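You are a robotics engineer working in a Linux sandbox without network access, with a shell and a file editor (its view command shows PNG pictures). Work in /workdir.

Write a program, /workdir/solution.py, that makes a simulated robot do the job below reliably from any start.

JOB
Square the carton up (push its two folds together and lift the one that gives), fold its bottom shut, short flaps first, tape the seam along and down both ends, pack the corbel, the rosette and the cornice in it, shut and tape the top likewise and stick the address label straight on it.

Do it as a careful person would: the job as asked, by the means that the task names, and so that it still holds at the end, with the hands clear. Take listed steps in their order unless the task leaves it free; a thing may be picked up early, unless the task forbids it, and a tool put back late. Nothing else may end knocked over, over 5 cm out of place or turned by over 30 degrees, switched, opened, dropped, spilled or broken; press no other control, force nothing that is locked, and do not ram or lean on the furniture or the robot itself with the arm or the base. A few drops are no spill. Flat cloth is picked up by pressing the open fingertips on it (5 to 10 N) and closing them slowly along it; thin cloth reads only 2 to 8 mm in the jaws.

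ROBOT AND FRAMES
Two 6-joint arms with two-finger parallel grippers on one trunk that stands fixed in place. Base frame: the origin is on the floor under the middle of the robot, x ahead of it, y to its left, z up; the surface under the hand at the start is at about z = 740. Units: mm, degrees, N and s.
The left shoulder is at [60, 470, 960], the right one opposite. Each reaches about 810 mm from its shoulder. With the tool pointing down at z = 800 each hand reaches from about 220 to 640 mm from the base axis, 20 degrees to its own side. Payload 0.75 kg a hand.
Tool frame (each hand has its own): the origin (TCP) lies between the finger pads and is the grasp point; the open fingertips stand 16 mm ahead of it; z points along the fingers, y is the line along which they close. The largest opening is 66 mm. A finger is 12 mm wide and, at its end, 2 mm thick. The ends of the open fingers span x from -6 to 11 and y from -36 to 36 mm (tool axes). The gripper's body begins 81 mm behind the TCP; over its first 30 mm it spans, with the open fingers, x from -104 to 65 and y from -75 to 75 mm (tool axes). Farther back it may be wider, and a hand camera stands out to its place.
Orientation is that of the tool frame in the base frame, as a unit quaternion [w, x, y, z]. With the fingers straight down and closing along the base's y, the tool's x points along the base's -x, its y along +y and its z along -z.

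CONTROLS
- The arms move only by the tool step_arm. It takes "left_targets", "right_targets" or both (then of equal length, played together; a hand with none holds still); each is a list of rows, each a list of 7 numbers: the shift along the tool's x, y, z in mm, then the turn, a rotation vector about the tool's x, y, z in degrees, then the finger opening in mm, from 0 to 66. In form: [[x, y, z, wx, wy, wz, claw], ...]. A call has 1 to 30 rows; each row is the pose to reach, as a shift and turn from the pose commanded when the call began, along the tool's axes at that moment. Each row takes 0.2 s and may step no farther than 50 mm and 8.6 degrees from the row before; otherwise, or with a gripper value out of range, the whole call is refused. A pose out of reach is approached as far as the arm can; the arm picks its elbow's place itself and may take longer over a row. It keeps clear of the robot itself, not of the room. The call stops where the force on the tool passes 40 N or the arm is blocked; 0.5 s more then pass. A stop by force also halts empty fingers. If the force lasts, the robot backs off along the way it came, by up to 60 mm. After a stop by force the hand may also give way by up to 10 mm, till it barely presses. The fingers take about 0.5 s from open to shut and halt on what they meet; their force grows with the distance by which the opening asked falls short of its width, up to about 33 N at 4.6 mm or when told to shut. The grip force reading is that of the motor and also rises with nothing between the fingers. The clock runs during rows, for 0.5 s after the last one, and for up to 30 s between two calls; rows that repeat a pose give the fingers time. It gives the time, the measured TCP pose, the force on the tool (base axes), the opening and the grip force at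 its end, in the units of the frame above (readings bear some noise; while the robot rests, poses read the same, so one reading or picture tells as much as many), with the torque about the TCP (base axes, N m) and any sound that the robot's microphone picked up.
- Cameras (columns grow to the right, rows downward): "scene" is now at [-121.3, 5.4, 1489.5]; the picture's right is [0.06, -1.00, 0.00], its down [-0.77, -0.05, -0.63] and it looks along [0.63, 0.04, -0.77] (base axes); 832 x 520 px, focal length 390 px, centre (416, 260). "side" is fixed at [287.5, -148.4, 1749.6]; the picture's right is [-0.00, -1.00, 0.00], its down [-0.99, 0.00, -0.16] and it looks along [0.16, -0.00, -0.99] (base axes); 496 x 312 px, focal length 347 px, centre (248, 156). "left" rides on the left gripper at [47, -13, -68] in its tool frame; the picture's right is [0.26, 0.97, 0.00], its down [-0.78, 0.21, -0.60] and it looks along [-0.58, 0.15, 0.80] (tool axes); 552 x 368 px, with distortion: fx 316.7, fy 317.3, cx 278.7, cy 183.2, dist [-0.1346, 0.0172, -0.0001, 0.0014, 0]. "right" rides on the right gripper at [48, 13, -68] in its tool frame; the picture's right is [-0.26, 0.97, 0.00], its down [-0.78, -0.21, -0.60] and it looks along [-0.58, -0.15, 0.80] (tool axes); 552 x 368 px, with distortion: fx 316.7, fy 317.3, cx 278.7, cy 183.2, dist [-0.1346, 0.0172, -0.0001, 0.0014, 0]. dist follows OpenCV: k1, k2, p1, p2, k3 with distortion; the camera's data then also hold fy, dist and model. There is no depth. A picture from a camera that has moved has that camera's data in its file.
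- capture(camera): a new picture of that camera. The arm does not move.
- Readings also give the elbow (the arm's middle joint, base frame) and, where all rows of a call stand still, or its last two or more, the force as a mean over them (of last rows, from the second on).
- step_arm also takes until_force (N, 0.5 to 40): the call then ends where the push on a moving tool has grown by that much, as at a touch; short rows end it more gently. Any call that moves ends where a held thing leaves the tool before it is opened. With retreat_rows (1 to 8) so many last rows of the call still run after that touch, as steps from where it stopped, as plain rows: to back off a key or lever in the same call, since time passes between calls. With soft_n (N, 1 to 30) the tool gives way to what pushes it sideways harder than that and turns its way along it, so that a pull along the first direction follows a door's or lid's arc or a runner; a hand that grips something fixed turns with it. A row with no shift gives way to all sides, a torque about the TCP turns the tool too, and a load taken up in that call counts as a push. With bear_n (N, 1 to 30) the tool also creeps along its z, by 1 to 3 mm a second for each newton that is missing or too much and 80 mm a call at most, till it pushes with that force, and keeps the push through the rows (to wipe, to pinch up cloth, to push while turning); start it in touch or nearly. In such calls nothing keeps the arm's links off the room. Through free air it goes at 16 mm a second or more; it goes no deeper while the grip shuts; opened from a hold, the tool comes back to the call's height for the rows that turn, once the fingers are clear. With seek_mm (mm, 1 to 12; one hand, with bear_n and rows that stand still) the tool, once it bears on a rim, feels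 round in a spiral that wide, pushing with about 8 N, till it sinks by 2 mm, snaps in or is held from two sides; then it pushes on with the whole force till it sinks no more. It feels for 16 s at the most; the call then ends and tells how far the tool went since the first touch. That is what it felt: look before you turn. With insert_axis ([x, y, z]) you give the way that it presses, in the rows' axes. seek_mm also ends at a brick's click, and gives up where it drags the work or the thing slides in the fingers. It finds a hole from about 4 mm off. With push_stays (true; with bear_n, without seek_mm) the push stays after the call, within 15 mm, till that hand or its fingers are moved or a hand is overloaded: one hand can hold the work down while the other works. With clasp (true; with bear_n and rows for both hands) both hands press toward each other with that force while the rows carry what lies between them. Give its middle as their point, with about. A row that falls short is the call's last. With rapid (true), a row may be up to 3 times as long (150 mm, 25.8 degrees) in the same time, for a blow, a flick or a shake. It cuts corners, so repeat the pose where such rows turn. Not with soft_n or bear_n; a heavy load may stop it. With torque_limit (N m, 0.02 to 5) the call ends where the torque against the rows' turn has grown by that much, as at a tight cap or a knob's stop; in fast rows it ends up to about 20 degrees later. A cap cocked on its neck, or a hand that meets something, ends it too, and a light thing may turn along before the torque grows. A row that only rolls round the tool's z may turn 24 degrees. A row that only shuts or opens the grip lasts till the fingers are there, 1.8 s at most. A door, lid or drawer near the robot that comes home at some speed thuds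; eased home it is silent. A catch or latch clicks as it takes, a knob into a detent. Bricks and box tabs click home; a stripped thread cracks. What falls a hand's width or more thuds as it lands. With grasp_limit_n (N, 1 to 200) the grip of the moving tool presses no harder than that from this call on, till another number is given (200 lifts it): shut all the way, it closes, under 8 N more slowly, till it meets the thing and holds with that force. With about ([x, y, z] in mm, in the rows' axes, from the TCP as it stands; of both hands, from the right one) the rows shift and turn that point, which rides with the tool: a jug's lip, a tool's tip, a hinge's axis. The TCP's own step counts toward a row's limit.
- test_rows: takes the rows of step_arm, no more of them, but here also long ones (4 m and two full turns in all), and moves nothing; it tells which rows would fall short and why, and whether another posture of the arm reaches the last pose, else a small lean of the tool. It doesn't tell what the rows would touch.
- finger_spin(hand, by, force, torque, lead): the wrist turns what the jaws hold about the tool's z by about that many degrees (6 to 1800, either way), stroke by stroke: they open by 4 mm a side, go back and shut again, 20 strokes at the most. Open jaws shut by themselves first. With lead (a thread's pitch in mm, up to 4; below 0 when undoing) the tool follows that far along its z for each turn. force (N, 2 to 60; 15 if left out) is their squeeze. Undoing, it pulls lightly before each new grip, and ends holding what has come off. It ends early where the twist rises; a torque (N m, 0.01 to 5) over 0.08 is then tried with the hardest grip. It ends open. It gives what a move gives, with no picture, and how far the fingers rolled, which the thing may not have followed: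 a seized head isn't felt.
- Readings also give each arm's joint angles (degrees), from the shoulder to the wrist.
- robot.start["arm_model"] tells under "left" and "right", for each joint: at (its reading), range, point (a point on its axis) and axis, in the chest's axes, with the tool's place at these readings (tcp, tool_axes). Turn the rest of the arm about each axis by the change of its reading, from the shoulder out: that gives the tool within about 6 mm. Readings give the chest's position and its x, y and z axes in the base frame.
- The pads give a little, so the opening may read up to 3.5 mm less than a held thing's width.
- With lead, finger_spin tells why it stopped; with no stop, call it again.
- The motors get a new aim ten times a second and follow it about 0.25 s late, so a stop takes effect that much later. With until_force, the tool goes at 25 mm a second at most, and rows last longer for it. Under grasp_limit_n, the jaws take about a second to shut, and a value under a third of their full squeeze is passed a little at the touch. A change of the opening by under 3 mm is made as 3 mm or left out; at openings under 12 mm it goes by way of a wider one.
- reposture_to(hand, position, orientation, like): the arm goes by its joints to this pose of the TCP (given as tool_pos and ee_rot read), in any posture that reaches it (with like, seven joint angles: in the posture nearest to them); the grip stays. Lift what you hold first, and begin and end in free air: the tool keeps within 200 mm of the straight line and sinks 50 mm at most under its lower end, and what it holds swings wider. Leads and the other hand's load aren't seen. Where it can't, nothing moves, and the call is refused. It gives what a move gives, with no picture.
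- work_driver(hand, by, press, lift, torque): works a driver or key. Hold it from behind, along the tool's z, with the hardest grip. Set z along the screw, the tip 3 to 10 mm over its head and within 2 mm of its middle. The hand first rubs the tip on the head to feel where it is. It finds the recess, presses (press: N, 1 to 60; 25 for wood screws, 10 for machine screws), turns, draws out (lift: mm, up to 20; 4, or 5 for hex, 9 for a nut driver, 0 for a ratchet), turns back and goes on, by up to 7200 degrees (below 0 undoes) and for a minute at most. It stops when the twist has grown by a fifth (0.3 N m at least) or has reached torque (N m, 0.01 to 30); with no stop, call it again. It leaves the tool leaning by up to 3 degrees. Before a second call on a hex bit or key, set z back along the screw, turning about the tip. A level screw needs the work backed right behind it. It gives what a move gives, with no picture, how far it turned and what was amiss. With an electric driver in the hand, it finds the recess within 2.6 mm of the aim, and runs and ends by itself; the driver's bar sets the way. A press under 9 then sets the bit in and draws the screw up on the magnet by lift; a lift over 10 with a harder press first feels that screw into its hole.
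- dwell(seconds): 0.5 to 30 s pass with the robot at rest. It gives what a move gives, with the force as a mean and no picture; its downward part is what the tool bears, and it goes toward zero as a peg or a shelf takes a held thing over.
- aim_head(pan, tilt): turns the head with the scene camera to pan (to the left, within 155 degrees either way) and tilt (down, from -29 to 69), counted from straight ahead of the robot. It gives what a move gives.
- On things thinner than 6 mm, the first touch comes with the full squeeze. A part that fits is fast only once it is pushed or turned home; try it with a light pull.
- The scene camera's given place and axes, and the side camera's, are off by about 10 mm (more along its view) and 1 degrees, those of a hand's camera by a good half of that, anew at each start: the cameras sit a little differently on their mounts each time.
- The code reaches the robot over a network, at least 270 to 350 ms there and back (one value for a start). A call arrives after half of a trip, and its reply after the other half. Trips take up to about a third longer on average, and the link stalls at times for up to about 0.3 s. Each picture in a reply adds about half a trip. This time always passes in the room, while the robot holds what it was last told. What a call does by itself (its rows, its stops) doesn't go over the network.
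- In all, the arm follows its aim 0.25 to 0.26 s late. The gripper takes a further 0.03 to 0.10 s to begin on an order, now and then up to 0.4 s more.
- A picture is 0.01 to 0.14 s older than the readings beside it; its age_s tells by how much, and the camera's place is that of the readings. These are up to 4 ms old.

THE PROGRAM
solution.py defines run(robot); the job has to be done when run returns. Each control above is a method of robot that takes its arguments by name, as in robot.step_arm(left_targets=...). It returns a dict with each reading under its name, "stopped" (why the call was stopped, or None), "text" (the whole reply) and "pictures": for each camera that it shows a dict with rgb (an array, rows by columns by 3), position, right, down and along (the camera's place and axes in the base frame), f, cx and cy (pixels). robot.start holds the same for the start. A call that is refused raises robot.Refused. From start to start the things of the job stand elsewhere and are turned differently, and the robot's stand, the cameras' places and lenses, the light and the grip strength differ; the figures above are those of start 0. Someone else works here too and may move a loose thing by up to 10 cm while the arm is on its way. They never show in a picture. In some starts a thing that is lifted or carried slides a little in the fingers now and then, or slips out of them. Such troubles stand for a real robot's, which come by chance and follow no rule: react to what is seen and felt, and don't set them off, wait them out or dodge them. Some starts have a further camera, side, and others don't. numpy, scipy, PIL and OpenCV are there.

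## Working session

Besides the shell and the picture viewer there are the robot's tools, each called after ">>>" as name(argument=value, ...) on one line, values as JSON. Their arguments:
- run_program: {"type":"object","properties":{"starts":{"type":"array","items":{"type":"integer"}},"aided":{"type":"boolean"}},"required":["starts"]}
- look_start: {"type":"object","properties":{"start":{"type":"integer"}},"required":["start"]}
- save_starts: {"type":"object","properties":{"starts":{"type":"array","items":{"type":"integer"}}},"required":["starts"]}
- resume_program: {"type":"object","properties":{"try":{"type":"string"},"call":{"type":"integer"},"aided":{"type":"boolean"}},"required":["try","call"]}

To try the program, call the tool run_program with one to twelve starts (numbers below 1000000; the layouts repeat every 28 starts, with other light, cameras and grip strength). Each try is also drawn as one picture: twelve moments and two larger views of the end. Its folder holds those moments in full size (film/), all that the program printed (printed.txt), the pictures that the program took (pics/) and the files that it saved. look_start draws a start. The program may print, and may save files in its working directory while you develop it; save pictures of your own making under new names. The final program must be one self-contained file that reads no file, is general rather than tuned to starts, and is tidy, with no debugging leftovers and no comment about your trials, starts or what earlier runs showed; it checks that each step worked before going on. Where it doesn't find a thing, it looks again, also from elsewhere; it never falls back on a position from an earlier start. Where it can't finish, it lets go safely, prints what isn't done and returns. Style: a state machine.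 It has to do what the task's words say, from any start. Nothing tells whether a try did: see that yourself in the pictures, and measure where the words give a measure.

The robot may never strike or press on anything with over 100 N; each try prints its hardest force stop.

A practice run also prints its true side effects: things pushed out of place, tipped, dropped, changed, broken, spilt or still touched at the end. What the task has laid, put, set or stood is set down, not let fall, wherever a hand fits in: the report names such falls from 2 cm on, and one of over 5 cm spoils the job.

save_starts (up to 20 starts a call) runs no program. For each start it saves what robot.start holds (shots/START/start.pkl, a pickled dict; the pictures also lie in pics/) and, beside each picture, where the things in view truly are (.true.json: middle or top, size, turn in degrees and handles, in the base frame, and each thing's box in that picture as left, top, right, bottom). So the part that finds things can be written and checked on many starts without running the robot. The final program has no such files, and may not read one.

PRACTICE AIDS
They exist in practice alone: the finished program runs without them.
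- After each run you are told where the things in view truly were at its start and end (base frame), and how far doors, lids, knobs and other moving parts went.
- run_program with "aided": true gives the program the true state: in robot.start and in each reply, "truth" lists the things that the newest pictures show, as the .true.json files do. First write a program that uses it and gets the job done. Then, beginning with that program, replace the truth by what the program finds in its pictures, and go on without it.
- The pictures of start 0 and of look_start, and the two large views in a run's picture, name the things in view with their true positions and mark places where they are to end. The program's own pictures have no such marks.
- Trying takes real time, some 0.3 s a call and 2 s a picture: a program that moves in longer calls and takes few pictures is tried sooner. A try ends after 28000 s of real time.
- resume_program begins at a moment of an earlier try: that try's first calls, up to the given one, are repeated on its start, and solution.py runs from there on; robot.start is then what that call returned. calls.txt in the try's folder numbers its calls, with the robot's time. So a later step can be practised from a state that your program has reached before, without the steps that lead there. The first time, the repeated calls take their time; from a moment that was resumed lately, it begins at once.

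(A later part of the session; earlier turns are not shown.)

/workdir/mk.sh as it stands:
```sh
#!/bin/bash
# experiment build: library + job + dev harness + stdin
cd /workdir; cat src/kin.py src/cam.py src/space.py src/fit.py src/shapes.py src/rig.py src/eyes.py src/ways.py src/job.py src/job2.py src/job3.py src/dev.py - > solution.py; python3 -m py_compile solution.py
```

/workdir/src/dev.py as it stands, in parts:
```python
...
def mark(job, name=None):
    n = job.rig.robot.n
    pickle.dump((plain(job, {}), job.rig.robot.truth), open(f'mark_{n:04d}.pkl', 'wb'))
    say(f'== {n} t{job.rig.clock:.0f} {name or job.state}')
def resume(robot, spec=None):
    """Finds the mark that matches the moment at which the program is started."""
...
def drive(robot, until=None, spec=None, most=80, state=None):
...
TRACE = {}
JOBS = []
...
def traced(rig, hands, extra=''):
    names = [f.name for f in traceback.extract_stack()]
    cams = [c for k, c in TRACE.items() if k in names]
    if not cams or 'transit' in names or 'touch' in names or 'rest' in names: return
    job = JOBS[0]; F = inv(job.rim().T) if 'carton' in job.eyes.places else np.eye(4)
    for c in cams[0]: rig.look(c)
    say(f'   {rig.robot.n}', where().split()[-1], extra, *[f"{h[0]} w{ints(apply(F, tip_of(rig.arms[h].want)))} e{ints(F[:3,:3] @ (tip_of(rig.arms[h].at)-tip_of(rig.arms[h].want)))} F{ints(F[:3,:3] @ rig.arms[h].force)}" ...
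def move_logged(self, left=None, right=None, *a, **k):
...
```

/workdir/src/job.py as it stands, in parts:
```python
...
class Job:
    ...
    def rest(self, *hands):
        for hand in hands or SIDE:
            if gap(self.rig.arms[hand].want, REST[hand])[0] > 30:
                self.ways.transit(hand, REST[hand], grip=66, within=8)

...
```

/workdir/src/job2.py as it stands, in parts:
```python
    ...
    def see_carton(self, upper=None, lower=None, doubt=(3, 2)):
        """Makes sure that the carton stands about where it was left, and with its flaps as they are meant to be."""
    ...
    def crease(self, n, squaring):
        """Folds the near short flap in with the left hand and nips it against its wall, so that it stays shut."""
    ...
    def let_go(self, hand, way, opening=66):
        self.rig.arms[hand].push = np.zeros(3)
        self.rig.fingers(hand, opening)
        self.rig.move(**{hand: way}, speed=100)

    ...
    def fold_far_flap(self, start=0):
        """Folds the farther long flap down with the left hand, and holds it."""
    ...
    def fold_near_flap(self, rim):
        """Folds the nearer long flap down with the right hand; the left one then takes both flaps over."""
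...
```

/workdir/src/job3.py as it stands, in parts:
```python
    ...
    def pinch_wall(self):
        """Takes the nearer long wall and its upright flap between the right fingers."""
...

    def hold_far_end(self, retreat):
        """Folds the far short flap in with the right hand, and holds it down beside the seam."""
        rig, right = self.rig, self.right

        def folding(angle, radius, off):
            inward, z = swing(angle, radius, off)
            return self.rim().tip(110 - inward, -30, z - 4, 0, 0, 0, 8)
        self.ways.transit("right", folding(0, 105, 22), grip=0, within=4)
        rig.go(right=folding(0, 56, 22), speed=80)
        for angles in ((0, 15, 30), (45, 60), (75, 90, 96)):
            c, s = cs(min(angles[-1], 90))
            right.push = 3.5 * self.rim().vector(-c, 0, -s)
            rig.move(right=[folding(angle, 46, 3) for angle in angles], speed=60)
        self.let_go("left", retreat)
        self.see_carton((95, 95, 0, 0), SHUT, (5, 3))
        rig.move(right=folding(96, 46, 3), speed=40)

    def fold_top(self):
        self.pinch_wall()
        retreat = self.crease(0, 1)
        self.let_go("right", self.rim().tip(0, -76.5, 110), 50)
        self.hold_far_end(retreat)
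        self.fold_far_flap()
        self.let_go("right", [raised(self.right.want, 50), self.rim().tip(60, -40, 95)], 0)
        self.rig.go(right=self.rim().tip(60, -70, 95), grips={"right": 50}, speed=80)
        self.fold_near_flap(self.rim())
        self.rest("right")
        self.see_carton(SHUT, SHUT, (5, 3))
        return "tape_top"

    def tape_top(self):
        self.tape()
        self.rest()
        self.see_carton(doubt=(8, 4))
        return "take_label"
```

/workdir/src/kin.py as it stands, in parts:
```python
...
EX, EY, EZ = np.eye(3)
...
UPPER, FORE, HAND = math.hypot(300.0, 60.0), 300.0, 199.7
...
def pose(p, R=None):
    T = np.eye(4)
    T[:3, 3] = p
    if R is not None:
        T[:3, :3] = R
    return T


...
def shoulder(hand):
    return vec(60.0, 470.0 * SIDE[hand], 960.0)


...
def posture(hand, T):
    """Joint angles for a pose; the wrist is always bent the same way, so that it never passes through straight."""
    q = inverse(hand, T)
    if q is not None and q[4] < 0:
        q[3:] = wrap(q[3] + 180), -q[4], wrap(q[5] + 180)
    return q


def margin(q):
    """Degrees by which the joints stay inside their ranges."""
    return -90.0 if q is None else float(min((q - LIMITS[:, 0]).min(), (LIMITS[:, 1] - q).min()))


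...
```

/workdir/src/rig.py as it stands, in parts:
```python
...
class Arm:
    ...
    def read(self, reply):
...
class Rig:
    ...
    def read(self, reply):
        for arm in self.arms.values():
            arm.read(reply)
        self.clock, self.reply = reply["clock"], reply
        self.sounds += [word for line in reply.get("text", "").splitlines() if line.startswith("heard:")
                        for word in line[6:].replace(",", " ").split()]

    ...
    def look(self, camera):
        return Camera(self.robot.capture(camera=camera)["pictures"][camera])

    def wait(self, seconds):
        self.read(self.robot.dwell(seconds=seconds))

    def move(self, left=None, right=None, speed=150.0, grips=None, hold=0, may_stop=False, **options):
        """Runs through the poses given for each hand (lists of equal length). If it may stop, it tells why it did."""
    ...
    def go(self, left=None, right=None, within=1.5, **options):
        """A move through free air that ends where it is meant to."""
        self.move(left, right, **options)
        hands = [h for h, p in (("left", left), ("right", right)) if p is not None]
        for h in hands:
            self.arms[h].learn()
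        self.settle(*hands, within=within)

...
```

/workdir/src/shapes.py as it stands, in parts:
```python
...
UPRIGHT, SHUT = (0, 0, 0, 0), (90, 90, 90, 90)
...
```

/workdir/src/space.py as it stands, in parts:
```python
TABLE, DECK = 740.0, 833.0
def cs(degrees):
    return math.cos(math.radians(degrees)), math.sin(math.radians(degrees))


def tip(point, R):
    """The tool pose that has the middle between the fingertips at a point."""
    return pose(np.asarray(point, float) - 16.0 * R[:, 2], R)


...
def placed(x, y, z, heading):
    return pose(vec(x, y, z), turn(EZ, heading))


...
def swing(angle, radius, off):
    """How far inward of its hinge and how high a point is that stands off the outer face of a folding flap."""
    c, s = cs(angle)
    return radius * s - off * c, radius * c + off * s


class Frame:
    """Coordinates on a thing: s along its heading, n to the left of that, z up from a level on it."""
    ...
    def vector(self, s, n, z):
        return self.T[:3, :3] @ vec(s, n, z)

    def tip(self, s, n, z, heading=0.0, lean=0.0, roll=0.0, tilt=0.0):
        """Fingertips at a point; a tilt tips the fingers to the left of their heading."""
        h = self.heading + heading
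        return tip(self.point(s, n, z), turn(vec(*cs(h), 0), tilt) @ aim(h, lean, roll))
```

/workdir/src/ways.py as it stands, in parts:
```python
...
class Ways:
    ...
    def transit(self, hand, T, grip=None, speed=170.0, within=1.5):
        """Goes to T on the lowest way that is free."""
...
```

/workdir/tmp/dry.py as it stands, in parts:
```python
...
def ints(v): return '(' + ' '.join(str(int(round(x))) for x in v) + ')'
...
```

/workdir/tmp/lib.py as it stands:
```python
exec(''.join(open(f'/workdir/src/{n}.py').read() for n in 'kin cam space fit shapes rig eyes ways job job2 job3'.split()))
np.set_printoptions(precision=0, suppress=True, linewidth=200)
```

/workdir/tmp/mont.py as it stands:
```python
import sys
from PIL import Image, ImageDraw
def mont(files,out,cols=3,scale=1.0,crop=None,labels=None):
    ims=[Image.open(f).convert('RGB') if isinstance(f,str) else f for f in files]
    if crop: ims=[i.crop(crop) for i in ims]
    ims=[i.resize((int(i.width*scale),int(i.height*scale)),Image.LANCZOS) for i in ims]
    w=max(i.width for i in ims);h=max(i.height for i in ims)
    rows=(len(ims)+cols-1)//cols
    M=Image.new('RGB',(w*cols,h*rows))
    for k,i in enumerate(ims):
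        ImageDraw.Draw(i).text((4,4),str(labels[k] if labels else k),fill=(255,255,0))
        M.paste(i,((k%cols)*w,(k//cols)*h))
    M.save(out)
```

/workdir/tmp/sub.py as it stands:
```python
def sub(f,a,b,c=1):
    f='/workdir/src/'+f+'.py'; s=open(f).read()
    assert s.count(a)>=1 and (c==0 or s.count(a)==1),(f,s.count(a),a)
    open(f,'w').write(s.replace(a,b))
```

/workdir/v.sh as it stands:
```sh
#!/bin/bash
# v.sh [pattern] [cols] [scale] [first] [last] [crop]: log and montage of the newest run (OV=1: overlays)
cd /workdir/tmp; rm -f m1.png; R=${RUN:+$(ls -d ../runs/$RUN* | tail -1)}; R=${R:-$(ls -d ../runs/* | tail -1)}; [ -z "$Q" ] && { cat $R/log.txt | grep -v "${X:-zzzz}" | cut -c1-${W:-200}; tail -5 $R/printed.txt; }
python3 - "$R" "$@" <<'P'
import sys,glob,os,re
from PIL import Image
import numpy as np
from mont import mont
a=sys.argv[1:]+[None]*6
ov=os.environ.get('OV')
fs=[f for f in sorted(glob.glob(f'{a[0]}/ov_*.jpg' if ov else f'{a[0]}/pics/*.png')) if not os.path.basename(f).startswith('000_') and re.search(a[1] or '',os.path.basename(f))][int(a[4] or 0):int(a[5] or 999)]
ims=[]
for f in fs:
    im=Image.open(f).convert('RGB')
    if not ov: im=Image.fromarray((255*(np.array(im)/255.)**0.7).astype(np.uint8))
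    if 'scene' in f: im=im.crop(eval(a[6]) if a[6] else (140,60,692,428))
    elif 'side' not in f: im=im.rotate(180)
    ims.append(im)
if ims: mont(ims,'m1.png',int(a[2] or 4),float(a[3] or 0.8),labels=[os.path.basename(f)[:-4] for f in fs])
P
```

```bash
cd /workdir && cat tmp/w5.py && cat tmp/dry.py && cat src/kin.py | head -120
```

```text
exec(open('/workdir/tmp/dry.py').read())
job=load('/workdir/runs/062_start17/mark_0493.pkl'); VERB[0]=2
run(job)
"""Kinematic dry run: exec this, then job=load(mark) or job=synth(...); run(job, state, until)."""
import pickle, traceback, sys, os
exec(open('/workdir/tmp/lib.py').read())
_s=open('/workdir/src/dev.py').read(); exec(_s[_s.index('def plain('):_s.index('def mark(')])
def ints(v): return '(' + ' '.join(str(int(round(x))) for x in v) + ')'
def DEV_gun(*a): pass
def DEV(*a,**k): pass
VERB=[1]; WORST={}
def here(): return ' '.join(f'{f.name}:{f.lineno}' for f in traceback.extract_stack() if f.filename=='<string>' and hasattr(Job,f.name) and f.name!='step')
def send(self, rows, options):
    info=[]
    for h,r in rows.items():
        a=self.arms[h]; st=0; q4=999; mg=999
        for T in r:
            a.order(T); st=max(st,stretch(a,T)); q4=min(q4,a.q_want[4]); mg=min(mg,margin(a.q_want))
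        a.reading=a.as_read(a.want); a.at=a.want if not(a.push@JOB[0].rim().vector(1,0,0)<-4.9 and a.load==3 and apply(inv(JOB[0].rim().T)@a.want,a.point)[2]>20) else shifted(a.want,JOB[0].rim().vector(-25,0,0)); a.q=a.q_want.copy(); a.told=a.reading; a.opening=a.grip if a.grip else (a.opening if a.load else 0)
        info.append((h,r,st,q4,mg))
    for h,r,st,q4,mg in info:
        a=self.arms[h]; pts=np.vstack([BODY,fingers_at(a.grip),a.cargo])
        o=clearance(np.array([apply(T,pts) for T in (r if len(rows)==1 else r[-1:])]),arm_solids(self.other(h),0.0)).min()
        c=clearance(np.array([apply(T,BODY) for T in r]),JOB[0].eyes.blockers()+[block((JOB[0].ways.edge,1100),(-800,800),(500,TABLE))]).min()
        bad=st>592 or q4<18 or mg<4 or o<12 or c<5
        if VERB[0]>1 or bad and VERB[0]: print('  ','!' if bad else ' ',h[0],len(r),'tip',ints(tip_of(a.want)),f'st{st:.0f} q4 {q4:.0f} m{mg:.0f} other{o:.0f} body{c:.0f}',here())
    self.clock+=0.2*len(r)+0.9; self.sounds+=['rip']; self.reply={'stopped':None,'text':''}
Rig.send=send
def fingers(self,hand,opening,**k):
    a=self.arms[hand]; a.grip=opening; a.opening=opening or (46.5 if JOB[0].state in ('pack','clear_table') else WIDE[0]); return a.opening
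WIDE=[24]
Rig.fingers=fingers; Rig.wait=lambda *a:None
def touch(self,hand,T,push,reach=12): self.arms[hand].push=np.asarray(push,float); self.move(**{hand:T}); return True
Rig.touch=touch
Eyes.glance=lambda self,s:None; Eyes.spot=lambda *a,**k:True
JOB=[None]
Rig.settle=lambda *a,**k:None
def load(f):
    job=unplain(pickle.load(open(f,'rb'))[0],{}); JOB[0]=job; job.rig.sounds=[]; job.rig.reply={}
    for k,v in (('gun_home',None),('packed',[])): job.__dict__.setdefault(k,v)
    return job
def run(job,until=None,most=30):
    for _ in range(most):
        if job.state in (None,until) or not hasattr(job,job.state): break
        t=job.rig.clock; s=job.state
        try: job.state=getattr(job,job.state)()
        except Trouble as e: print('TROUBLE',e,[f'{f.name}:{f.lineno}' for f in traceback.extract_tb(e.__traceback__)[1:]]); return False
        if VERB[0]: print('==',s,f'{job.rig.clock-t:.0f}s')
    return True
import itertools
import math

import cv2
import numpy as np
from scipy.spatial.transform import Rotation

EX, EY, EZ = np.eye(3)
DOWN = np.diag([-1.0, 1.0, -1.0])
SIDE = {"left": 1.0, "right": -1.0}
UPPER, FORE, HAND = math.hypot(300.0, 60.0), 300.0, 199.7
CRANK = math.atan2(60.0, 300.0)
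LIMITS = np.array([[-175, 175], [-104, 70], [2, 178], [-175, 175], [-105, 126], [-175, 175]], float)


def vec(*a):
    return np.array(a, float)


def unit(v):
    return np.asarray(v, float) / np.linalg.norm(v)


def turn(axis, degrees):
    return Rotation.from_rotvec(unit(axis) * math.radians(degrees)).as_matrix()


def rotvec(R):
    return np.degrees(Rotation.from_matrix(R).as_rotvec())


def from_rotvec(w):
    return Rotation.from_rotvec(np.radians(w)).as_matrix()


def pose(p, R=None):
    T = np.eye(4)
    T[:3, 3] = p
    if R is not None:
        T[:3, :3] = R
    return T


def inv(T):
    return pose(-T[:3, :3].T @ T[:3, 3], T[:3, :3].T)


def apply(T, p):
    return np.asarray(p, float) @ T[:3, :3].T + T[:3, 3]


def shifted(T, d):
    return pose(T[:3, 3] + d, T[:3, :3])


def nudged(T, twist):
    """A pose shifted, and turned about its origin, along the base's axes."""
    return pose(T[:3, 3] + twist[:3], from_rotvec(twist[3:]) @ T[:3, :3])


def blend(A, B, s):
    w = rotvec(A[:3, :3].T @ B[:3, :3])
    return pose(A[:3, 3] * (1 - s) + B[:3, 3] * s, A[:3, :3] @ from_rotvec(w * s))


def gap(A, B):
    return np.linalg.norm(A[:3, 3] - B[:3, 3]), np.linalg.norm(rotvec(A[:3, :3].T @ B[:3, :3]))


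def wrap(a, period=360.0):
    return (a + period / 2) % period - period / 2


def aim(heading=0.0, lean=0.0, roll=0.0):
    """Tool axes: fingers lean from straight down toward the heading, then roll about themselves."""
    return turn(EZ, heading) @ turn(EY, -lean) @ DOWN @ turn(EZ, roll)


def quat(R):
    x, y, z, w = Rotation.from_matrix(R).as_quat()
    return [float(w), float(x), float(y), float(z)]


def from_quat(q):
    return Rotation.from_quat([q[1], q[2], q[3], q[0]]).as_matrix()


def shoulder(hand):
    return vec(60.0, 470.0 * SIDE[hand], 960.0)


def forward(hand, q):
    """The tool's pose, and a point and the axis of each joint."""
    s = SIDE[hand]
    root = shoulder(hand)
    R1 = turn(EZ, -s * q[0])
    a = math.radians(q[1]) + CRANK
    elbow = root + R1 @ vec(math.sin(a), 0, math.cos(a)) * UPPER
    R3 = R1 @ turn(EY, q[1] + q[2] - 90.0)
    wrist = elbow + R3[:, 0] * FORE
    R4 = R3 @ turn(EX, -s * q[3])
    R5 = R4 @ turn(EY, q[4])
    R6 = R5 @ turn(EX, -s * q[5]) @ turn(EY, 90.0)
    points = np.array([root, root, elbow, wrist, wrist, wrist])
    axes = np.array([-s * EZ, R1[:, 1], R1[:, 1], -s * R3[:, 0], R4[:, 1], -s * R5[:, 0]])
    return pose(wrist + R6[:, 2] * HAND, R6), points, axes


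def jacobian(hand, q, point=(0.0, 0.0, 0.0)):
    T, points, axes = forward(hand, q)
    return np.vstack([np.cross(axes, apply(T, point) - points).T / 1000.0, axes.T])


def inverse(hand, T, near=None):
    """Joint angles for a pose, with the wrist nearest to the given ones; None out of reach."""
    s = SIDE[hand]
    w = T[:3, 3] - T[:3, 2] * HAND - shoulder(hand)
    r, d = math.hypot(w[0], w[1]), np.linalg.norm(w)
    if not 30.0 < d < UPPER + FORE - 0.5:
        return None
```

```bash
cd /workdir && cat > tmp/w6.py <<'E'
exec(open('/workdir/tmp/lib.py').read())
for name,(x,y,h) in {'near':(378,-125,-41),'far':(428,-100,-36)}.items():
  rim=Frame(placed(x,y,TABLE+99,h))
  for hd,ln,rl in ((180,45,0),(180,35,0),(0,-45,0),(0,-35,0),(150,45,0),(150,45,30),(135,45,0),(135,45,45),(135,45,-45),(160,40,0),(90,0,0),(-90,0,0),(90,10,0)):
    out=[]
    for s,z in ((130,60),(64,-4)):
        T=rim.tip(s,-25,z,hd,ln,rl); q=posture('right',T)
        out.append((None if q is None else (q.round().astype(int).tolist(), round(margin(q)), round(np.linalg.norm(T[:3,3]-HAND*T[:3,2]-shoulder('right'))))))
    print(name,hd,ln,rl,*out)
E
python3 tmp/w6.py
```

```text
near 180 45 0 ([15, 43, 65, 37, 100, -126], 26, 542) ([22, 42, 80, 39, 85, -131], 28, 501)
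near 180 35 0 ([18, 38, 69, 29, 93, -125], 32, 531) ([25, 37, 83, 32, 78, -127], 33, 490)
near 0 -45 0 ([15, 43, 65, 37, 100, 54], 26, 542) ([22, 42, 80, 39, 85, 49], 28, 501)
near 0 -35 0 ([18, 38, 69, 29, 93, 55], 32, 531) ([25, 37, 83, 32, 78, 53], 33, 490)
near 150 45 0 ([12, 29, 90, 47, 75, -115], 41, 469) ([19, 30, 102, 54, 61, -123], 40, 424)
near 150 45 30 ([12, 29, 90, 47, 75, -85], 41, 469) ([19, 30, 102, 54, 61, -93], 40, 424)
near 135 45 0 ([12, 22, 101, 52, 62, -110], 48, 430) ([20, 25, 112, 64, 49, -121], 45, 385)
near 135 45 45 ([12, 22, 101, 52, 62, -65], 48, 430) ([20, 25, 112, 64, 49, -76], 45, 385)
near 135 45 -45 ([12, 22, 101, 52, 62, -155], 20, 430) ([20, 25, 112, 64, 49, -166], 9, 385)
near 160 40 0 ([14, 31, 82, 39, 81, -116], 39, 493) ([21, 32, 96, 44, 67, -121], 38, 450)
near 90 0 0 ([31, 25, 83, 0, 72, -18], 45, 492) ([39, 27, 93, 0, 60, -10], 43, 460)
near -90 0 0 ([31, 25, 83, 0, 72, 162], 13, 492) ([39, 27, 93, 0, 60, 170], 5, 460)
near 90 10 0 ([30, 19, 93, 4, 58, -21], 51, 457) ([38, 22, 103, 3, 46, -12], 48, 423)
far 180 45 0 None ([23, 57, 49, 38, 99, -124], 13, 574)
far 180 35 0 ([20, 64, 19, 32, 115, -115], 6, 605) ([25, 52, 56, 30, 91, -123], 18, 561)
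far 0 -45 0 None ([23, 57, 49, 38, 99, 56], 13, 574)
far 0 -35 0 ([20, 64, 19, 32, 115, 65], 6, 605) ([25, 52, 56, 30, 91, 57], 18, 561)
far 150 45 0 ([14, 43, 63, 44, 85, -108], 27, 545) ([20, 41, 80, 48, 70, -116], 29, 499)
far 150 45 30 ([14, 43, 63, 44, 85, -78], 27, 545) ([20, 41, 80, 48, 70, -86], 29, 499)
far 135 45 0 ([14, 35, 78, 48, 70, -104], 35, 506) ([21, 35, 93, 56, 57, -112], 35, 459)
far 135 45 45 ([14, 35, 78, 48, 70, -59], 35, 506) ([21, 35, 93, 56, 57, -67], 35, 459)
far 135 45 -45 ([14, 35, 78, 48, 70, -149], 26, 506) ([21, 35, 93, 56, 57, -157], 18, 459)
far 160 40 0 ([16, 48, 52, 38, 93, -110], 22, 569) ([22, 44, 72, 40, 77, -116], 26, 523)
far 90 0 0 ([31, 39, 58, 0, 82, -23], 31, 556) ([38, 38, 73, 0, 69, -16], 32, 519)
far -90 0 0 ([31, 39, 58, 0, 82, 157], 18, 556) ([38, 38, 73, 0, 69, 164], 11, 519)
far 90 10 0 ([29, 32, 72, 5, 67, -26], 38, 522) ([36, 32, 85, 4, 53, -20], 38, 484)
```

```bash
cd /workdir && python3 - <<'E'
exec(open('tmp/sub.py').read())
s=open('src/job3.py').read()
a=s.index('    def hold_far_end'); b=s.index('    def tape_top')
s=s[:a]+'''    def hold_far_end(self, retreat):
        """Folds the far short flap in with the right hand, which leans so as to hold it clear of the long flaps."""
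        rig, left, right = self.rig, self.left, self.right

        def folding(angle, radius, off):
            inward, z = swing(angle, radius, off)
            return self.rim().tip(107 - inward, -15, z - 4, 168, 25 + angle / 4)
        self.ways.transit("right", folding(0, 100, 25), grip=0, within=4)
        rig.go(right=folding(0, 50, 20), speed=80)
        for angles in ((0, 15, 30), (45, 60), (75, 90, 96)):
            c, s = cs(min(angles[-1], 90))
            left.push, right.push = self.rim().vector(3 * c, 0, 0), 3.5 * self.rim().vector(-c, 0, -s)
            rig.move(left.want, [folding(angle, 44, 3) for angle in angles], speed=60)
        self.let_go("left", retreat)
        self.see_carton((95, 95, 0, 0), SHUT, (5, 3))

    def fold_top(self):
        self.pinch_wall()
        retreat = self.crease(0, 1)
        self.let_go("right", self.rim().tip(0, -76.5, 110), 50)
        self.hold_far_end(retreat)
        self.fold_far_flap()
        self.let_go("right", [self.right.want @ pose(-25 * EZ), self.rim().tip(125, -20, 100, 168, 30)], 0)
        self.see_carton((95, 95, 90, 0), SHUT, (5, 3))
        self.ways.transit("right", self.rim().tip(60, -75, 110, -90, 0, -90), grip=50, within=4)
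        self.rig.go(right=self.rim().tip(60, -72, 60, -90, 0, -90), speed=80)
        self.fold_near_flap(self.rim())
        self.rest("right")
        self.see_carton(SHUT, SHUT, (5, 3))
        return "tape_top"

'''+s[b:]
open('src/job3.py','w').write(s)
E
python3 tmp/w5.py | head -50
./mk.sh <<'E'
def run(robot):
    TRACE['fold_top']=('scene',)
    drive(robot, until='tape_top')
E
```

```text
     r 18 tip (325 -180 955) st468 q4 47 m51 other329 body80 fold_top:1862 pinch_wall:1801
     r 2 tip (325 -180 925) st437 q4 69 m54 other401 body84 fold_top:1862 pinch_wall:1803
     r 6 tip (325 -180 830) st424 q4 53 m51 other413 body6 fold_top:1862 pinch_wall:1804
     l 27 tip (237 -2 897) st534 q4 57 m45 other72 body71 fold_top:1863 crease:1549
     l 1 tip (249 -13 877) st488 q4 56 m42 other55 body54 fold_top:1863 crease:1550
     l 8 tip (293 -51 861) st535 q4 57 m31 other18 body21 fold_top:1863 crease:1554
     r 8 tip (325 -180 830) st400 q4 53 m51 other21 body6 fold_top:1863 crease:1554
   ! l 6 tip (305 -62 830) st543 q4 59 m25 other18 body-1 fold_top:1863 crease:1554
   ! r 6 tip (325 -180 830) st400 q4 53 m51 other10 body6 fold_top:1863 crease:1554
   ! l 3 tip (303 -60 805) st541 q4 55 m24 other18 body-1 fold_top:1863 crease:1556
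   ! r 3 tip (325 -180 830) st400 q4 53 m51 other10 body6 fold_top:1863 crease:1556
     r 6 tip (325 -180 950) st441 q4 56 m52 other14 body9 fold_top:1864 let_go:1563
     r 16 tip (402 -194 949) st448 q4 60 m52 other43 body93 fold_top:1865 hold_far_end:1852
     r 15 tip (465 -221 936) st519 q4 59 m40 other77 body79 fold_top:1865 hold_far_end:1852
     r 4 tip (461 -218 886) st509 q4 76 m39 other129 body55 fold_top:1865 hold_far_end:1853
   ! l 6 tip (303 -60 805) st537 q4 55 m24 other112 body-0 fold_top:1865 hold_far_end:1857
     r 6 tip (431 -192 875) st493 q4 73 m40 other111 body34 fold_top:1865 hold_far_end:1857
   ! l 4 tip (303 -60 805) st537 q4 55 m24 other113 body-0 fold_top:1865 hold_far_end:1857
     r 4 tip (418 -180 860) st477 q4 73 m37 other96 body19 fold_top:1865 hold_far_end:1857
   ! l 5 tip (303 -60 805) st537 q4 55 m24 other116 body-0 fold_top:1865 hold_far_end:1857
     r 5 tip (413 -176 834) st469 q4 73 m32 other94 body5 fold_top:1865 hold_far_end:1857
   ! l 10 tip (240 -4 910) st544 q4 55 m24 other99 body-0 fold_top:1865 hold_far_end:1858 let_go:1563
     l 16 tip (293 30 929) st493 q4 54 m47 other154 body82 fold_top:1866 fold_far_flap:1584
     l 16 tip (344 70 930) st463 q4 36 m53 other165 body85 fold_top:1866 fold_far_flap:1584
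     l 4 tip (402 -1 895) st490 q4 36 m41 other130 body28 fold_top:1866 fold_far_flap:1586
     l 7 tip (368 -40 885) st504 q4 39 m37 other116 body23 fold_top:1866 fold_far_flap:1590
     l 4 tip (354 -56 868) st509 q4 41 m34 other100 body23 fold_top:1866 fold_far_flap:1590
     l 4 tip (348 -63 843) st510 q4 38 m31 other82 body13 fold_top:1866 fold_far_flap:1590
     l 3 tip (348 -63 843) st509 q4 38 m31 other82 body13 fold_top:1866 fold_far_flap:1592
     r 8 tip (456 -220 940) st508 q4 76 m32 other99 body15 fold_top:1867 let_go:1563
     r 16 tip (417 -218 949) st512 q4 56 m40 other64 body74 fold_top:1869
     r 15 tip (371 -219 950) st451 q4 59 m52 other49 body92 fold_top:1869
     r 4 tip (373 -217 900) st443 q4 66 m54 other46 body60 fold_top:1870
     r 1 tip (380 -209 892) st437 q4 65 m54 other36 body52 fold_top:1871 fold_near_flap:1601
     r 4 tip (402 -183 884) st467 q4 66 m48 other19 body45 fold_top:1871 fold_near_flap:1605
     r 4 tip (415 -169 867) st481 q4 67 m43 other20 body32 fold_top:1871 fold_near_flap:1605
     r 4 tip (420 -162 843) st483 q4 64 m40 other29 body24 fold_top:1871 fold_near_flap:1605
     r 3 tip (420 -162 843) st483 q4 64 m40 other45 body24 fold_top:1871 fold_near_flap:1607
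     l 2 tip (340 -72 858) st516 q4 40 m31 other43 body19 fold_top:1871 fold_near_flap:1609
     l 1 tip (330 -83 855) st522 q4 42 m30 other43 body16 fold_top:1871 fold_near_flap:1610
     l 1 tip (330 -83 845) st521 q4 41 m29 other38 body14 fold_top:1871 fold_near_flap:1611
     l 2 tip (330 -83 845) st521 q4 41 m29 other38 body14 fold_top:1871 fold_near_flap:1611
     r 3 tip (443 -182 903) st504 q4 67 m41 other34 body44 fold_top:1871 fold_near_flap:1613
     r 18 tip (330 -490 1030) st557 q4 78 m29 other52 body89 fold_top:1872 rest:1218
== fold_top 90s
     r 19 tip (346 -487 1030) st408 q4 78 m38 other219 body253 tape_top:1877 tape:1699 take_gun:1646 sight:1283
     r 18 tip (358 -483 856) st414 q4 52 m8 other197 body128 tape_top:1877 tape:1699 take_gun:1646 sight:1283
     r 4 tip (358 -483 781) st314 q4 37 m8 other183 body63 tape_top:1877 tape:1699 take_gun:1650
     r 3 tip (358 -483 746) st301 q4 30 m9 other183 body29 tape_top:1877 tape:1699 take_gun:1651
     r 11 tip (413 -469 868) st376 q4 33 m5 other167 body63 tape_top:1877 tape:1699 take_gun:1656
```

>>> resume_program(try="runs/062_start17", call=493, aided=true)

```text
start 17: the program ran to its end; ended at 1085 s after 80 calls; force stops 1, the hardest at 40 N; side effects: sample carton front top is still touched; sample carton back top is still touched; picture: runs/066_start17/film.png
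truly, at the start (base frame, mm): carton middle [397.0, -106.0, 742.0], turned -80.0 degrees; corbel middle [592.0, 59.0, 765.0], turned -117.0 degrees; carton inside top [355.0, -113.0, 818.0], turned -80.0 degrees; rosette middle [294.0, 133.0, 751.0], turned -31.0 degrees; cornice middle [418.0, 132.0, 757.0], turned 150.0 degrees; address label middle [627.0, -389.0, 815.0], turned -93.0 degrees; carton back bottom flap middle [339.0, -269.0, 751.0], turned to 0.0 degrees (shut 90.0, open 0.0); carton back wall middle [424.0, -253.0, 751.0], turned to 178.0 degrees (shut 90.0, open 0.0); carton front bottom flap middle [312.0, -121.0, 742.0], turned to 0.0 degrees (shut 90.0, open 0.0); carton left bottom flap middle [310.0, -91.0, 748.0], turned to 0.0 degrees (shut 90.0, open 0.0); carton left wall middle [391.0, -76.0, 748.0], turned to 2.0 degrees (shut 90.0, open 0.0); carton back top flap middle [509.0, -238.0, 751.0], turned to 0.0 degrees (shut 90.0, open 0.0); carton front top flap middle [482.0, -90.0, 742.0], turned to 0.0 degrees (shut 90.0, open 0.0); carton left top flap middle [472.0, -61.0, 748.0], turned to 0.0 degrees (shut 90.0, open 0.0); brass wing nut middle [320.0, 228.0, 750.0], turned -90.0 degrees; red tape gun middle [404.0, -468.0, 769.0], turned 8.0 degrees
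truly, at the end (base frame, mm): carton middle [323.0, -208.0, 790.0], turned 145.0 degrees; corbel middle [409.0, -157.0, 772.0], turned 49.0 degrees; rosette middle [369.0, -119.0, 756.0], turned -124.0 degrees; cornice middle [359.0, -137.0, 784.0], turned 56.0 degrees; address label middle [627.0, -389.0, 815.0], turned -93.0 degrees; carton left top flap middle [421.0, -183.0, 835.0], turned to 88.7 degrees (shut 90.0, open 0.0); carton back top flap middle [398.0, -92.0, 873.0], turned to 23.3 degrees (shut 90.0, open 0.0); carton front top flap middle [342.0, -180.0, 855.0], turned to 63.7 degrees (shut 90.0, open 0.0); carton back wall middle [406.0, -79.0, 790.0], turned to 91.6 degrees (shut 90.0, open 0.0); carton right top flap middle [308.0, -104.0, 828.0], turned to 98.7 degrees (shut 90.0, open 0.0); carton left wall middle [453.0, -204.0, 790.0], turned to 88.4 degrees (shut 90.0, open 0.0); carton right wall middle [276.0, -83.0, 790.0], turned to 88.4 degrees (shut 90.0, open 0.0); carton back bottom flap middle [385.0, -111.0, 742.0], turned to 90.0 degrees (shut 90.0, open 0.0); carton left bottom flap middle [421.0, -183.0, 745.0], turned to 89.7 degrees (shut 90.0, open 0.0); carton right bottom flap middle [308.0, -104.0, 745.0], turned to 89.7 degrees (shut 90.0, open 0.0); carton front bottom flap middle [344.0, -177.0, 742.0], turned to 90.0 degrees (shut 90.0, open 0.0)
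truly, parts that move: carton back bottom flap turns from 90 (shut) to 0 (open) degrees: 0 at the start, 0 to 90 on the way, 90 at the end; carton back wall turns from 90 (shut) to 0 (open) degrees: 178 at the start, 91.6 to 178 on the way, 91.6 at the end; carton front bottom flap turns from 90 (shut) to 0 (open) degrees: 0 at the start, 0 to 90.1 on the way, 90 at the end; carton left bottom flap turns from 90 (shut) to 0 (open) degrees: 0 at the start, 0 to 89.8 on the way, 89.7 at the end; carton left wall turns from 90 (shut) to 0 (open) degrees: 2 at the start, 2 to 88.4 on the way, 88.4 at the end; carton back top flap turns from 90 (shut) to 0 (open) degrees: 0 at the start, -1.3 to 32.6 on the way, 23.3 at the end; carton front top flap turns from 90 (shut) to 0 (open) degrees: 0 at the start, 0 to 63.7 on the way, 63.7 at the end; carton left top flap turns from 90 (shut) to 0 (open) degrees: 0 at the start, 0 to 117.2 on the way, 88.7 at the end
```

```bash
cd /workdir && W=170 ./v.sh scene 4 0.7 10 26 "(230,90,640,370)"
```

```text
resumed /workdir/runs/062_start17/mark_0493.pkl
  496 r carton ok q0.57 n29 at(377 -125 791) h-41 tw(8 -8 1 -1 -1 0) err(-2 3 1) -1 c(332 -188 790) y140.0 t90 L=87 b[90 90 90 90?] t[0 -0 0 -1] 
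   498 pinch_wall:1803  r w(0 -76 85) e(-3 -1 0) F(0 2 4) c(332 -188 790) y140.0 t90 L=87 b[90 90 90 90?] t[0 -0 0 -1] 
   500 pinch_wall:1804  r w(0 -76 -10) e(-1 1 0) F(-1 2 4) c(332 -188 790) y140.0 t90 L=87 b[90 90 90 90] t[0 -0 0 -1] 
   502 pinch_wall:1805 op2.6 r w(0 -76 -10) e(-1 0 -2) F(-1 -6 3) c(331 -189 790) y140.0 t90 L=87 b[90 90 90 90] t[0 -0 0 -1] 
   507 crease:1550  l w(-167 0 37) e(1 0 -2) F(-9 6 1) c(331 -189 790) y140.0 t90 L=87 b[90 90 90 90] t[0 -0 0 -1] 
   512 crease:1554  l w(-109 0 22) e(1 6 -2) F(-18 7 0) r w(0 -76 -10) e(-1 0 -2) F(2 -2 6) c(332 -189 790) y140.0 t90 L=87 b[90 90 90 90] t[0 49 0 -1] 
   514 crease:1554  l w(-93 0 -10) e(2 4 -1) F(-12 6 6) r w(0 -76 -10) e(-1 0 -2) F(1 -5 4) c(332 -189 790) y140.0 t90 L=87? b[90 90 90 90] t[0 93 0 -1] 
   516 crease:1556  l w(-96 0 -35) e(3 3 1) F(2 0 7) r w(0 -76 -10) e(-1 0 -2) F(1 1 6) c(332 -189 790) y140.0 t90 L=87? b[90 90 90 90] t[0 119 0 -1] 
   518 crease:1557 op16.3 l w(-96 0 -35) e(0 5 -5) F(-6 3 6) c(334 -192 790) y140.0 t90 L=87 b[90 90 90 90] t[0 161 0 -1?] 
   STOP 519 ['stopped in row 1 (left hand): the held thing left the tool; the commanded pose is now the measu'] fold_top:1864 let_go:1562
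   521 let_go:1562  l w(-96 0 -35) e(-2 2 -3) F(17 -7 -6) r w(0 -76 -10) e(0 -1 0) F(0 4 -5) c(332 -192 791) y140.0 t90 L=87 b[90 90 90 90] t[0 162 0 -1?] 
   522 let_go:1562 op50.2 r w(0 -76 -10) e(0 -1 0) F(0 4 -5) c(332 -192 791) y140.0 t90 L=87 b[90 90 90 90] t[0 162 0 -1?] 
   524 let_go:1563  r w(0 -76 110) e(3 -3 5) F(1 0 -5) c(332 -192 791) y140.0 t90 L=87? b[90 90 90 90] t[0 162 0 -1] 
   529 hold_far_end:1853  r w(127 -15 46) e(3 0 0) F(1 2 3) c(332 -193 793) y140.0 t90 L=87 b[90? 90 90 90] t[0 162 0 -1] 
   532 hold_far_end:1857  l w(-96 0 -35) e(-4 -5 1) F(7 -6 -3) r w(88 -15 36) e(11 -3 -2) F(7 2 4) c(321 -197 793) y138.0 t90 L=87 b[90? 90 90 90] t[28 160 0 -1] 
   534 hold_far_end:1857  l w(-96 0 -35) e(-4 -5 2) F(5 -3 -1) r w(70 -15 21) e(9 -3 -4) F(5 -1 7) c(321 -197 793) y138.0 t90 L=87 b[90 90 90? 90] t[67 160 0 -1] 
   536 hold_far_end:1857  l w(-96 0 -35) e(-5 -3 2) F(5 -2 -2) r w(63 -15 -6) e(4 -3 -4) F(0 -4 7) c(321 -195 792) y137.0 t90 L=87 b[90 90 90 90?] t[112 160 2 -1] 
   538 let_go:1562 op65.6 l w(-96 0 -35) e(-2 -4 7) F(7 -3 -3) c(320 -195 790) y137.0 t90 L=87 b[90 90 90 90?] t[112 116 2 -1] 
   540 let_go:1563  l w(-180 0 70) e(-2 -4 16) F(11 -7 -1) c(320 -195 790) y137.0 t90 L=87 b[90 90? 90 90] t[112 99 2 -1] 
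  541 s carton ok q0.70 n85 at(370 -133 791) h-43 tw(-8 -10 0 0 0 -2) err(1 4 1) 0 c(320 -195 790) y137.0 t90 L=87 b[90 90? 90 90] t[112 99 2 -1] 
  545 l carton NO q0.44 n42 at(370 -133 791) h-43 tw(0 4 -1 -1 1 0) err(1 4 1) 0 c(320 -195 790) y137.0 t90 L=87 b[90 90 90 90] t[112 99 2 -1] 
   547 fold_far_flap:1586  l w(-60 110 55) e(-3 -6 7) F(-10 3 -1) c(320 -195 790) y137.0 t90 L=87 b[90 90? 90 90] t[113 99 1 -1] 
   550 fold_far_flap:1590  l w(-60 57 45) e(0 -5 2) F(-15 10 2) c(317 -204 790) y142.0 t90 L=87 b[90 90? 90 90] t[116 99 2 25] 
   552 fold_far_flap:1590  l w(-60 36 29) e(8 19 4) F(-9 10 9) c(317 -204 790) y142.0 t90 L=87 b[90 90? 90 90] t[116 99 2 31] 
   554 fold_far_flap:1590  l w(-60 27 3) e(16 37 9) F(3 6 18) c(315 -208 790) y142.0 t90 L=87 b[90 90? 90 90] t[117 99 4 32] 
   556 fold_far_flap:1592  l w(-60 27 3) e(15 40 2) F(-1 9 24) c(315 -208 790) y142.0 t90 L=87 b[90 90? 90 90] t[117 99 4 32] 
   558 let_go:1562 op0.0 r w(63 -2 -6) e(6 -5 -7) F(2 -3 5) c(315 -208 790) y142.0 t90 L=87 b[90 90? 90 90] t[117 99 4 32] 
   560 let_go:1563  r w(125 -20 100) e(2 0 -1) F(0 1 -5) c(315 -208 790) y142.0 t90 L=87 b[90? 90 90 90] t[86 99 1 32] 
  561 s carton ok q0.70 n126 at(361 -142 792) h-39 tw(-11 -11 0 0 0 4) err(1 4 2) -1 c(315 -208 790) y142.0 t90 L=87 b[90? 90 90 90] t[86 99 1 32] 
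   565 fold_top:1870  r w(60 -72 60) e(1 -1 -1) F(1 0 4) c(315 -209 790) y142.0 t90 L=87 b[90? 90 90 90] t[86 99 1 33] 
   568 fold_near_flap:1601  r w(60 -62 52) e(1 0 1) F(-2 -8 0) c(315 -209 790) y142.0 t90 L=87 b[90? 90 90 90] t[85 99 1 33] 
   570 fold_near_flap:1605  r w(60 -28 45) e(1 -1 1) F(-4 -16 5) c(315 -208 790) y143.0 t90 L=88 b[90 90 90? 90] t[87 99 28 32] 
   572 fold_near_flap:1605  r w(60 -8 28) e(0 0 0) F(-3 -15 7) c(315 -208 790) y143.0 t90 L=88 b[90 90 90? 90] t[88 99 58 32] 
   STOP 573 ['stopped in row 4 (right hand): the force on the tool passed its limit at 40 N (the readings are'] fold_top:1871 fold_near_flap:1605
TROUBLE Trouble('a move was stopped (stopped in row 4 (right hand): the force on the tool passed its limit at 40 N (the readings are from after the stop))') fold_top:1871
bias scene [  4.   -4.3 -13.5   0.   -0.2  -0.7] left [-0.9 -1.3  3.5  0.3 -2.4 -3.8] right [ 1.1  0.3  1.4 -0.9 -1.   4.7] cpu 3
```

View /workdir/tmp/m1.png

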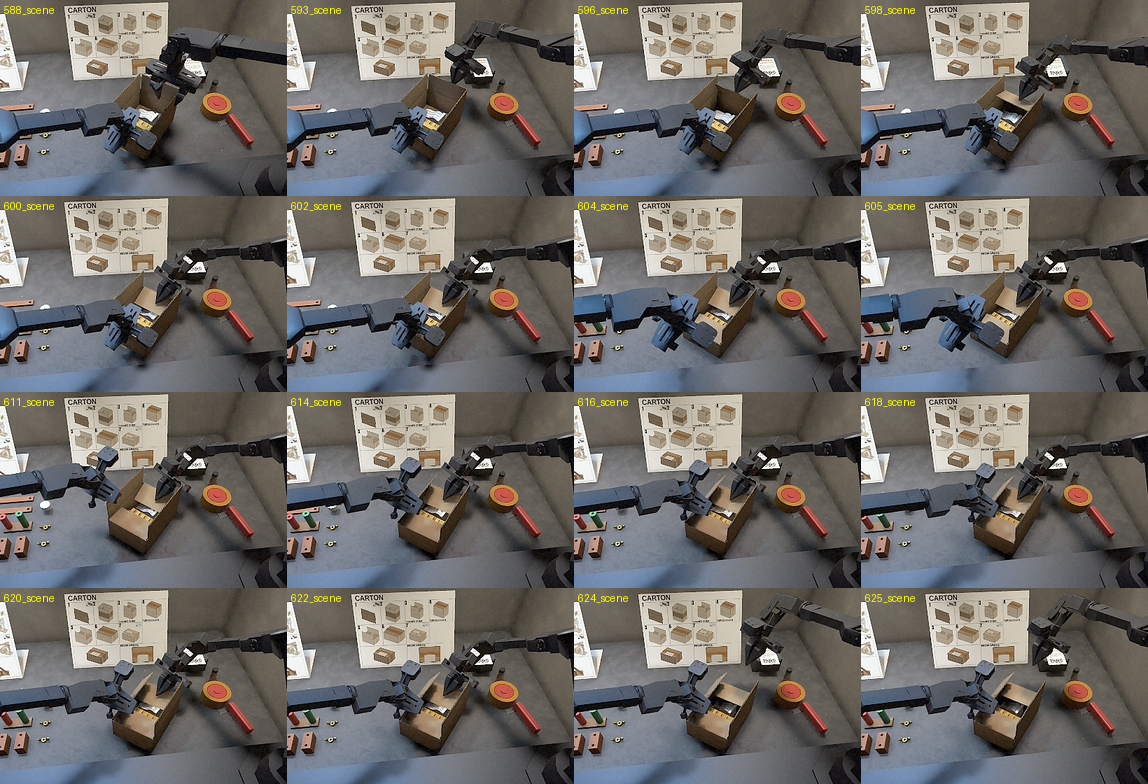

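```bash
cd /workdir && python3 - <<'E'
from PIL import Image
import numpy as np,sys
sys.path.insert(0,'tmp')
from mont import mont
ims=[]
for n in (614,616,618,625):
    im=Image.open(f'runs/066_start17/pics/{n}_scene.png').convert('RGB')
    im=Image.fromarray((255*(np.array(im)/255.)**0.6).astype(np.uint8)).crop((330,160,500,320)).resize((595,560),Image.LANCZOS)
    ims.append(im)
mont(ims,'tmp/m1.png',2,1.0,labels=['614','616','618','625'])
E
ls runs/066_start17/pics | head -50 | tr '\n' ' '; sed -n '612,620p' runs/066_start17/calls.txt | cut -c1-200
```

```text
560_right.json 560_right.png 562_scene.json 562_scene.png 564_scene.json 564_scene.png 566_scene.json 566_scene.png 571_scene.json 571_scene.png 576_scene.json 576_scene.png 578_scene.json 578_scene.png 580_scene.json 580_scene.png 582_scene.json 582_scene.png 585_scene.json 585_scene.png 586_scene.json 586_scene.png 588_scene.json 588_scene.png 593_scene.json 593_scene.png 596_scene.json 596_scene.png 598_scene.json 598_scene.png 600_scene.json 600_scene.png 602_scene.json 602_scene.png 604_scene.json 604_scene.png 605_scene.json 605_scene.png 609_left.json 609_left.png 611_scene.json 611_scene.png 614_scene.json 614_scene.png 616_scene.json 616_scene.png 618_scene.json 618_scene.png 620_scene.json 620_scene.png 
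```

View /workdir/tmp/m1.png

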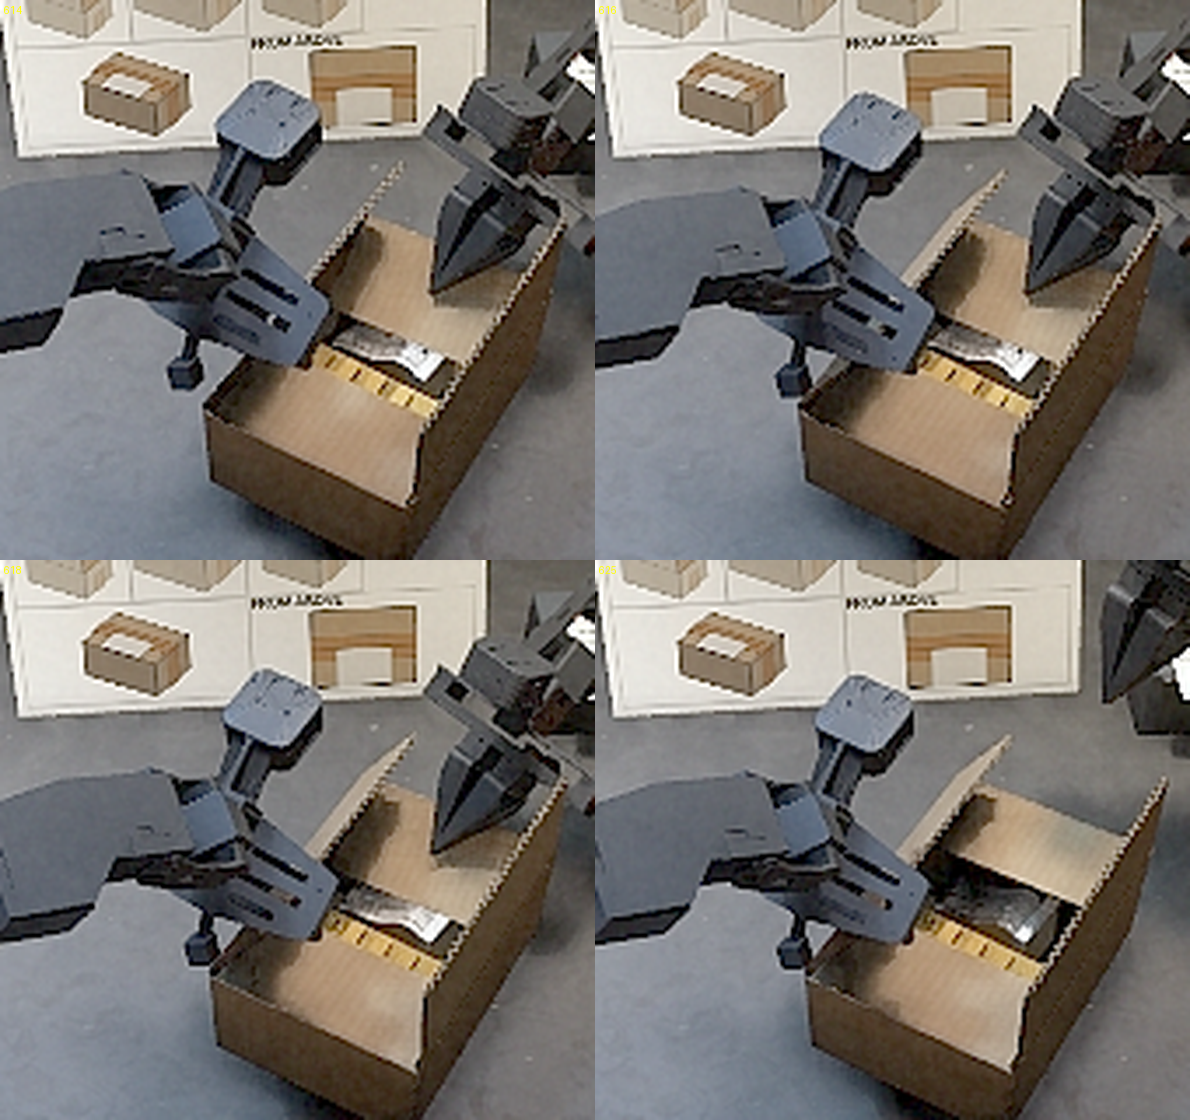

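```bash
cd /workdir && tail -32 runs/066_start17/calls.txt | cut -c1-170; ls runs/051_start17/pics | head -5; grep -n "fold_bottom" -B12 runs/056_start17/log.txt | head -40 | cut -c1-170
```

```text
542 1040.3 s step_arm
543 1044.4 s step_arm
544 1045.8 s step_arm
545 1046.1 s capture
546 1048.2 s step_arm
547 1048.5 s capture
548 1050.0 s step_arm
549 1052.3 s step_arm
550 1052.7 s capture
551 1054.6 s step_arm
552 1055.0 s capture
553 1056.8 s step_arm
554 1057.3 s capture
555 1059.0 s step_arm
556 1059.4 s capture
557 1060.8 s step_arm
558 1061.2 s capture
559 1063.9 s step_arm
560 1064.3 s capture
561 1064.8 s capture
562 1069.5 s step_arm
563 1073.4 s step_arm
564 1075.2 s step_arm
565 1075.5 s capture
566 1077.0 s step_arm
567 1078.1 s step_arm
568 1078.5 s capture
569 1080.4 s step_arm
570 1080.8 s capture
571 1082.7 s step_arm
572 1083.1 s capture
573 1085.2 s step_arm
000_left.json
000_left.png
000_right.json
000_right.png
000_scene.json
1-resumed /workdir/runs/053_start17/mark_0196.pkl
2-  touch 214 right True at-T (-4 4 -7) tip (305 -107 901) bias (0 0 -4 -2 -1 5) F (-2 1 9)
3-  215 s carton ok q0.69 n63 at(374 -67 864) h-65 tw(-5 21 -1 0 0 0) err(1 3 -2) -2 c(444 -40 866) y117.0 t90 L=86 b[135 0 -1 0] t[0 -0 1? -0] 
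4-== 216 t461 crease_second
5-  touch 232 right True at-T (-1 -1 -4) tip (336 -193 899) bias (0 0 -4 -2 -1 5) F (-4 -3 8)
6-  233 s carton ok q0.70 n112 at(381 -128 864) h-40 tw(3 -4 1 0 0 1) err(-1 3 0) -1 c(433 -74 864) y141.0 t90 L=87 b[86 102 -1 -1] t[0 -0 1? -0] 
7:== 234 t491 fold_bottom
```

```bash
cd /workdir && python3 - <<'E'
exec(open('tmp/sub.py').read())
sub('dev', "F{ints(F[:3,:3] @ rig.arms[h].force)}\" for h in hands]", "F{ints(F[:3,:3] @ rig.arms[h].force)} o{rig.arms[h].opening:.0f}\" for h in hands]")
E
./mk.sh <<'E'
def run(robot):
    job=resume(robot); JOBS[:]=[job]; self=job; rig=job.rig
    self.pinch_wall()
    retreat = self.crease(0, 1)
    self.let_go("right", self.rim().tip(0, -76.5, 110), 50)
    self.hold_far_end(retreat)
    rig.wait(0.5); mark(job)
    TRACE['fold_far_flap']=('scene','left','right')
    self.fold_far_flap()
    rig.wait(0.5); mark(job)
    self.let_go("right", [self.right.want @ pose(-25 * EZ), self.rim().tip(125, -20, 100, 168, 30)], 66)
    for T in (self.rim().tip(120,0,130,168,30), self.rim().tip(60,-110,140,90,25), self.rim().tip(-40,-130,110,90,40)):
        self.ways.transit("right", T, grip=66, within=8); rig.look('right')
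E
```

```text
(no output)
```

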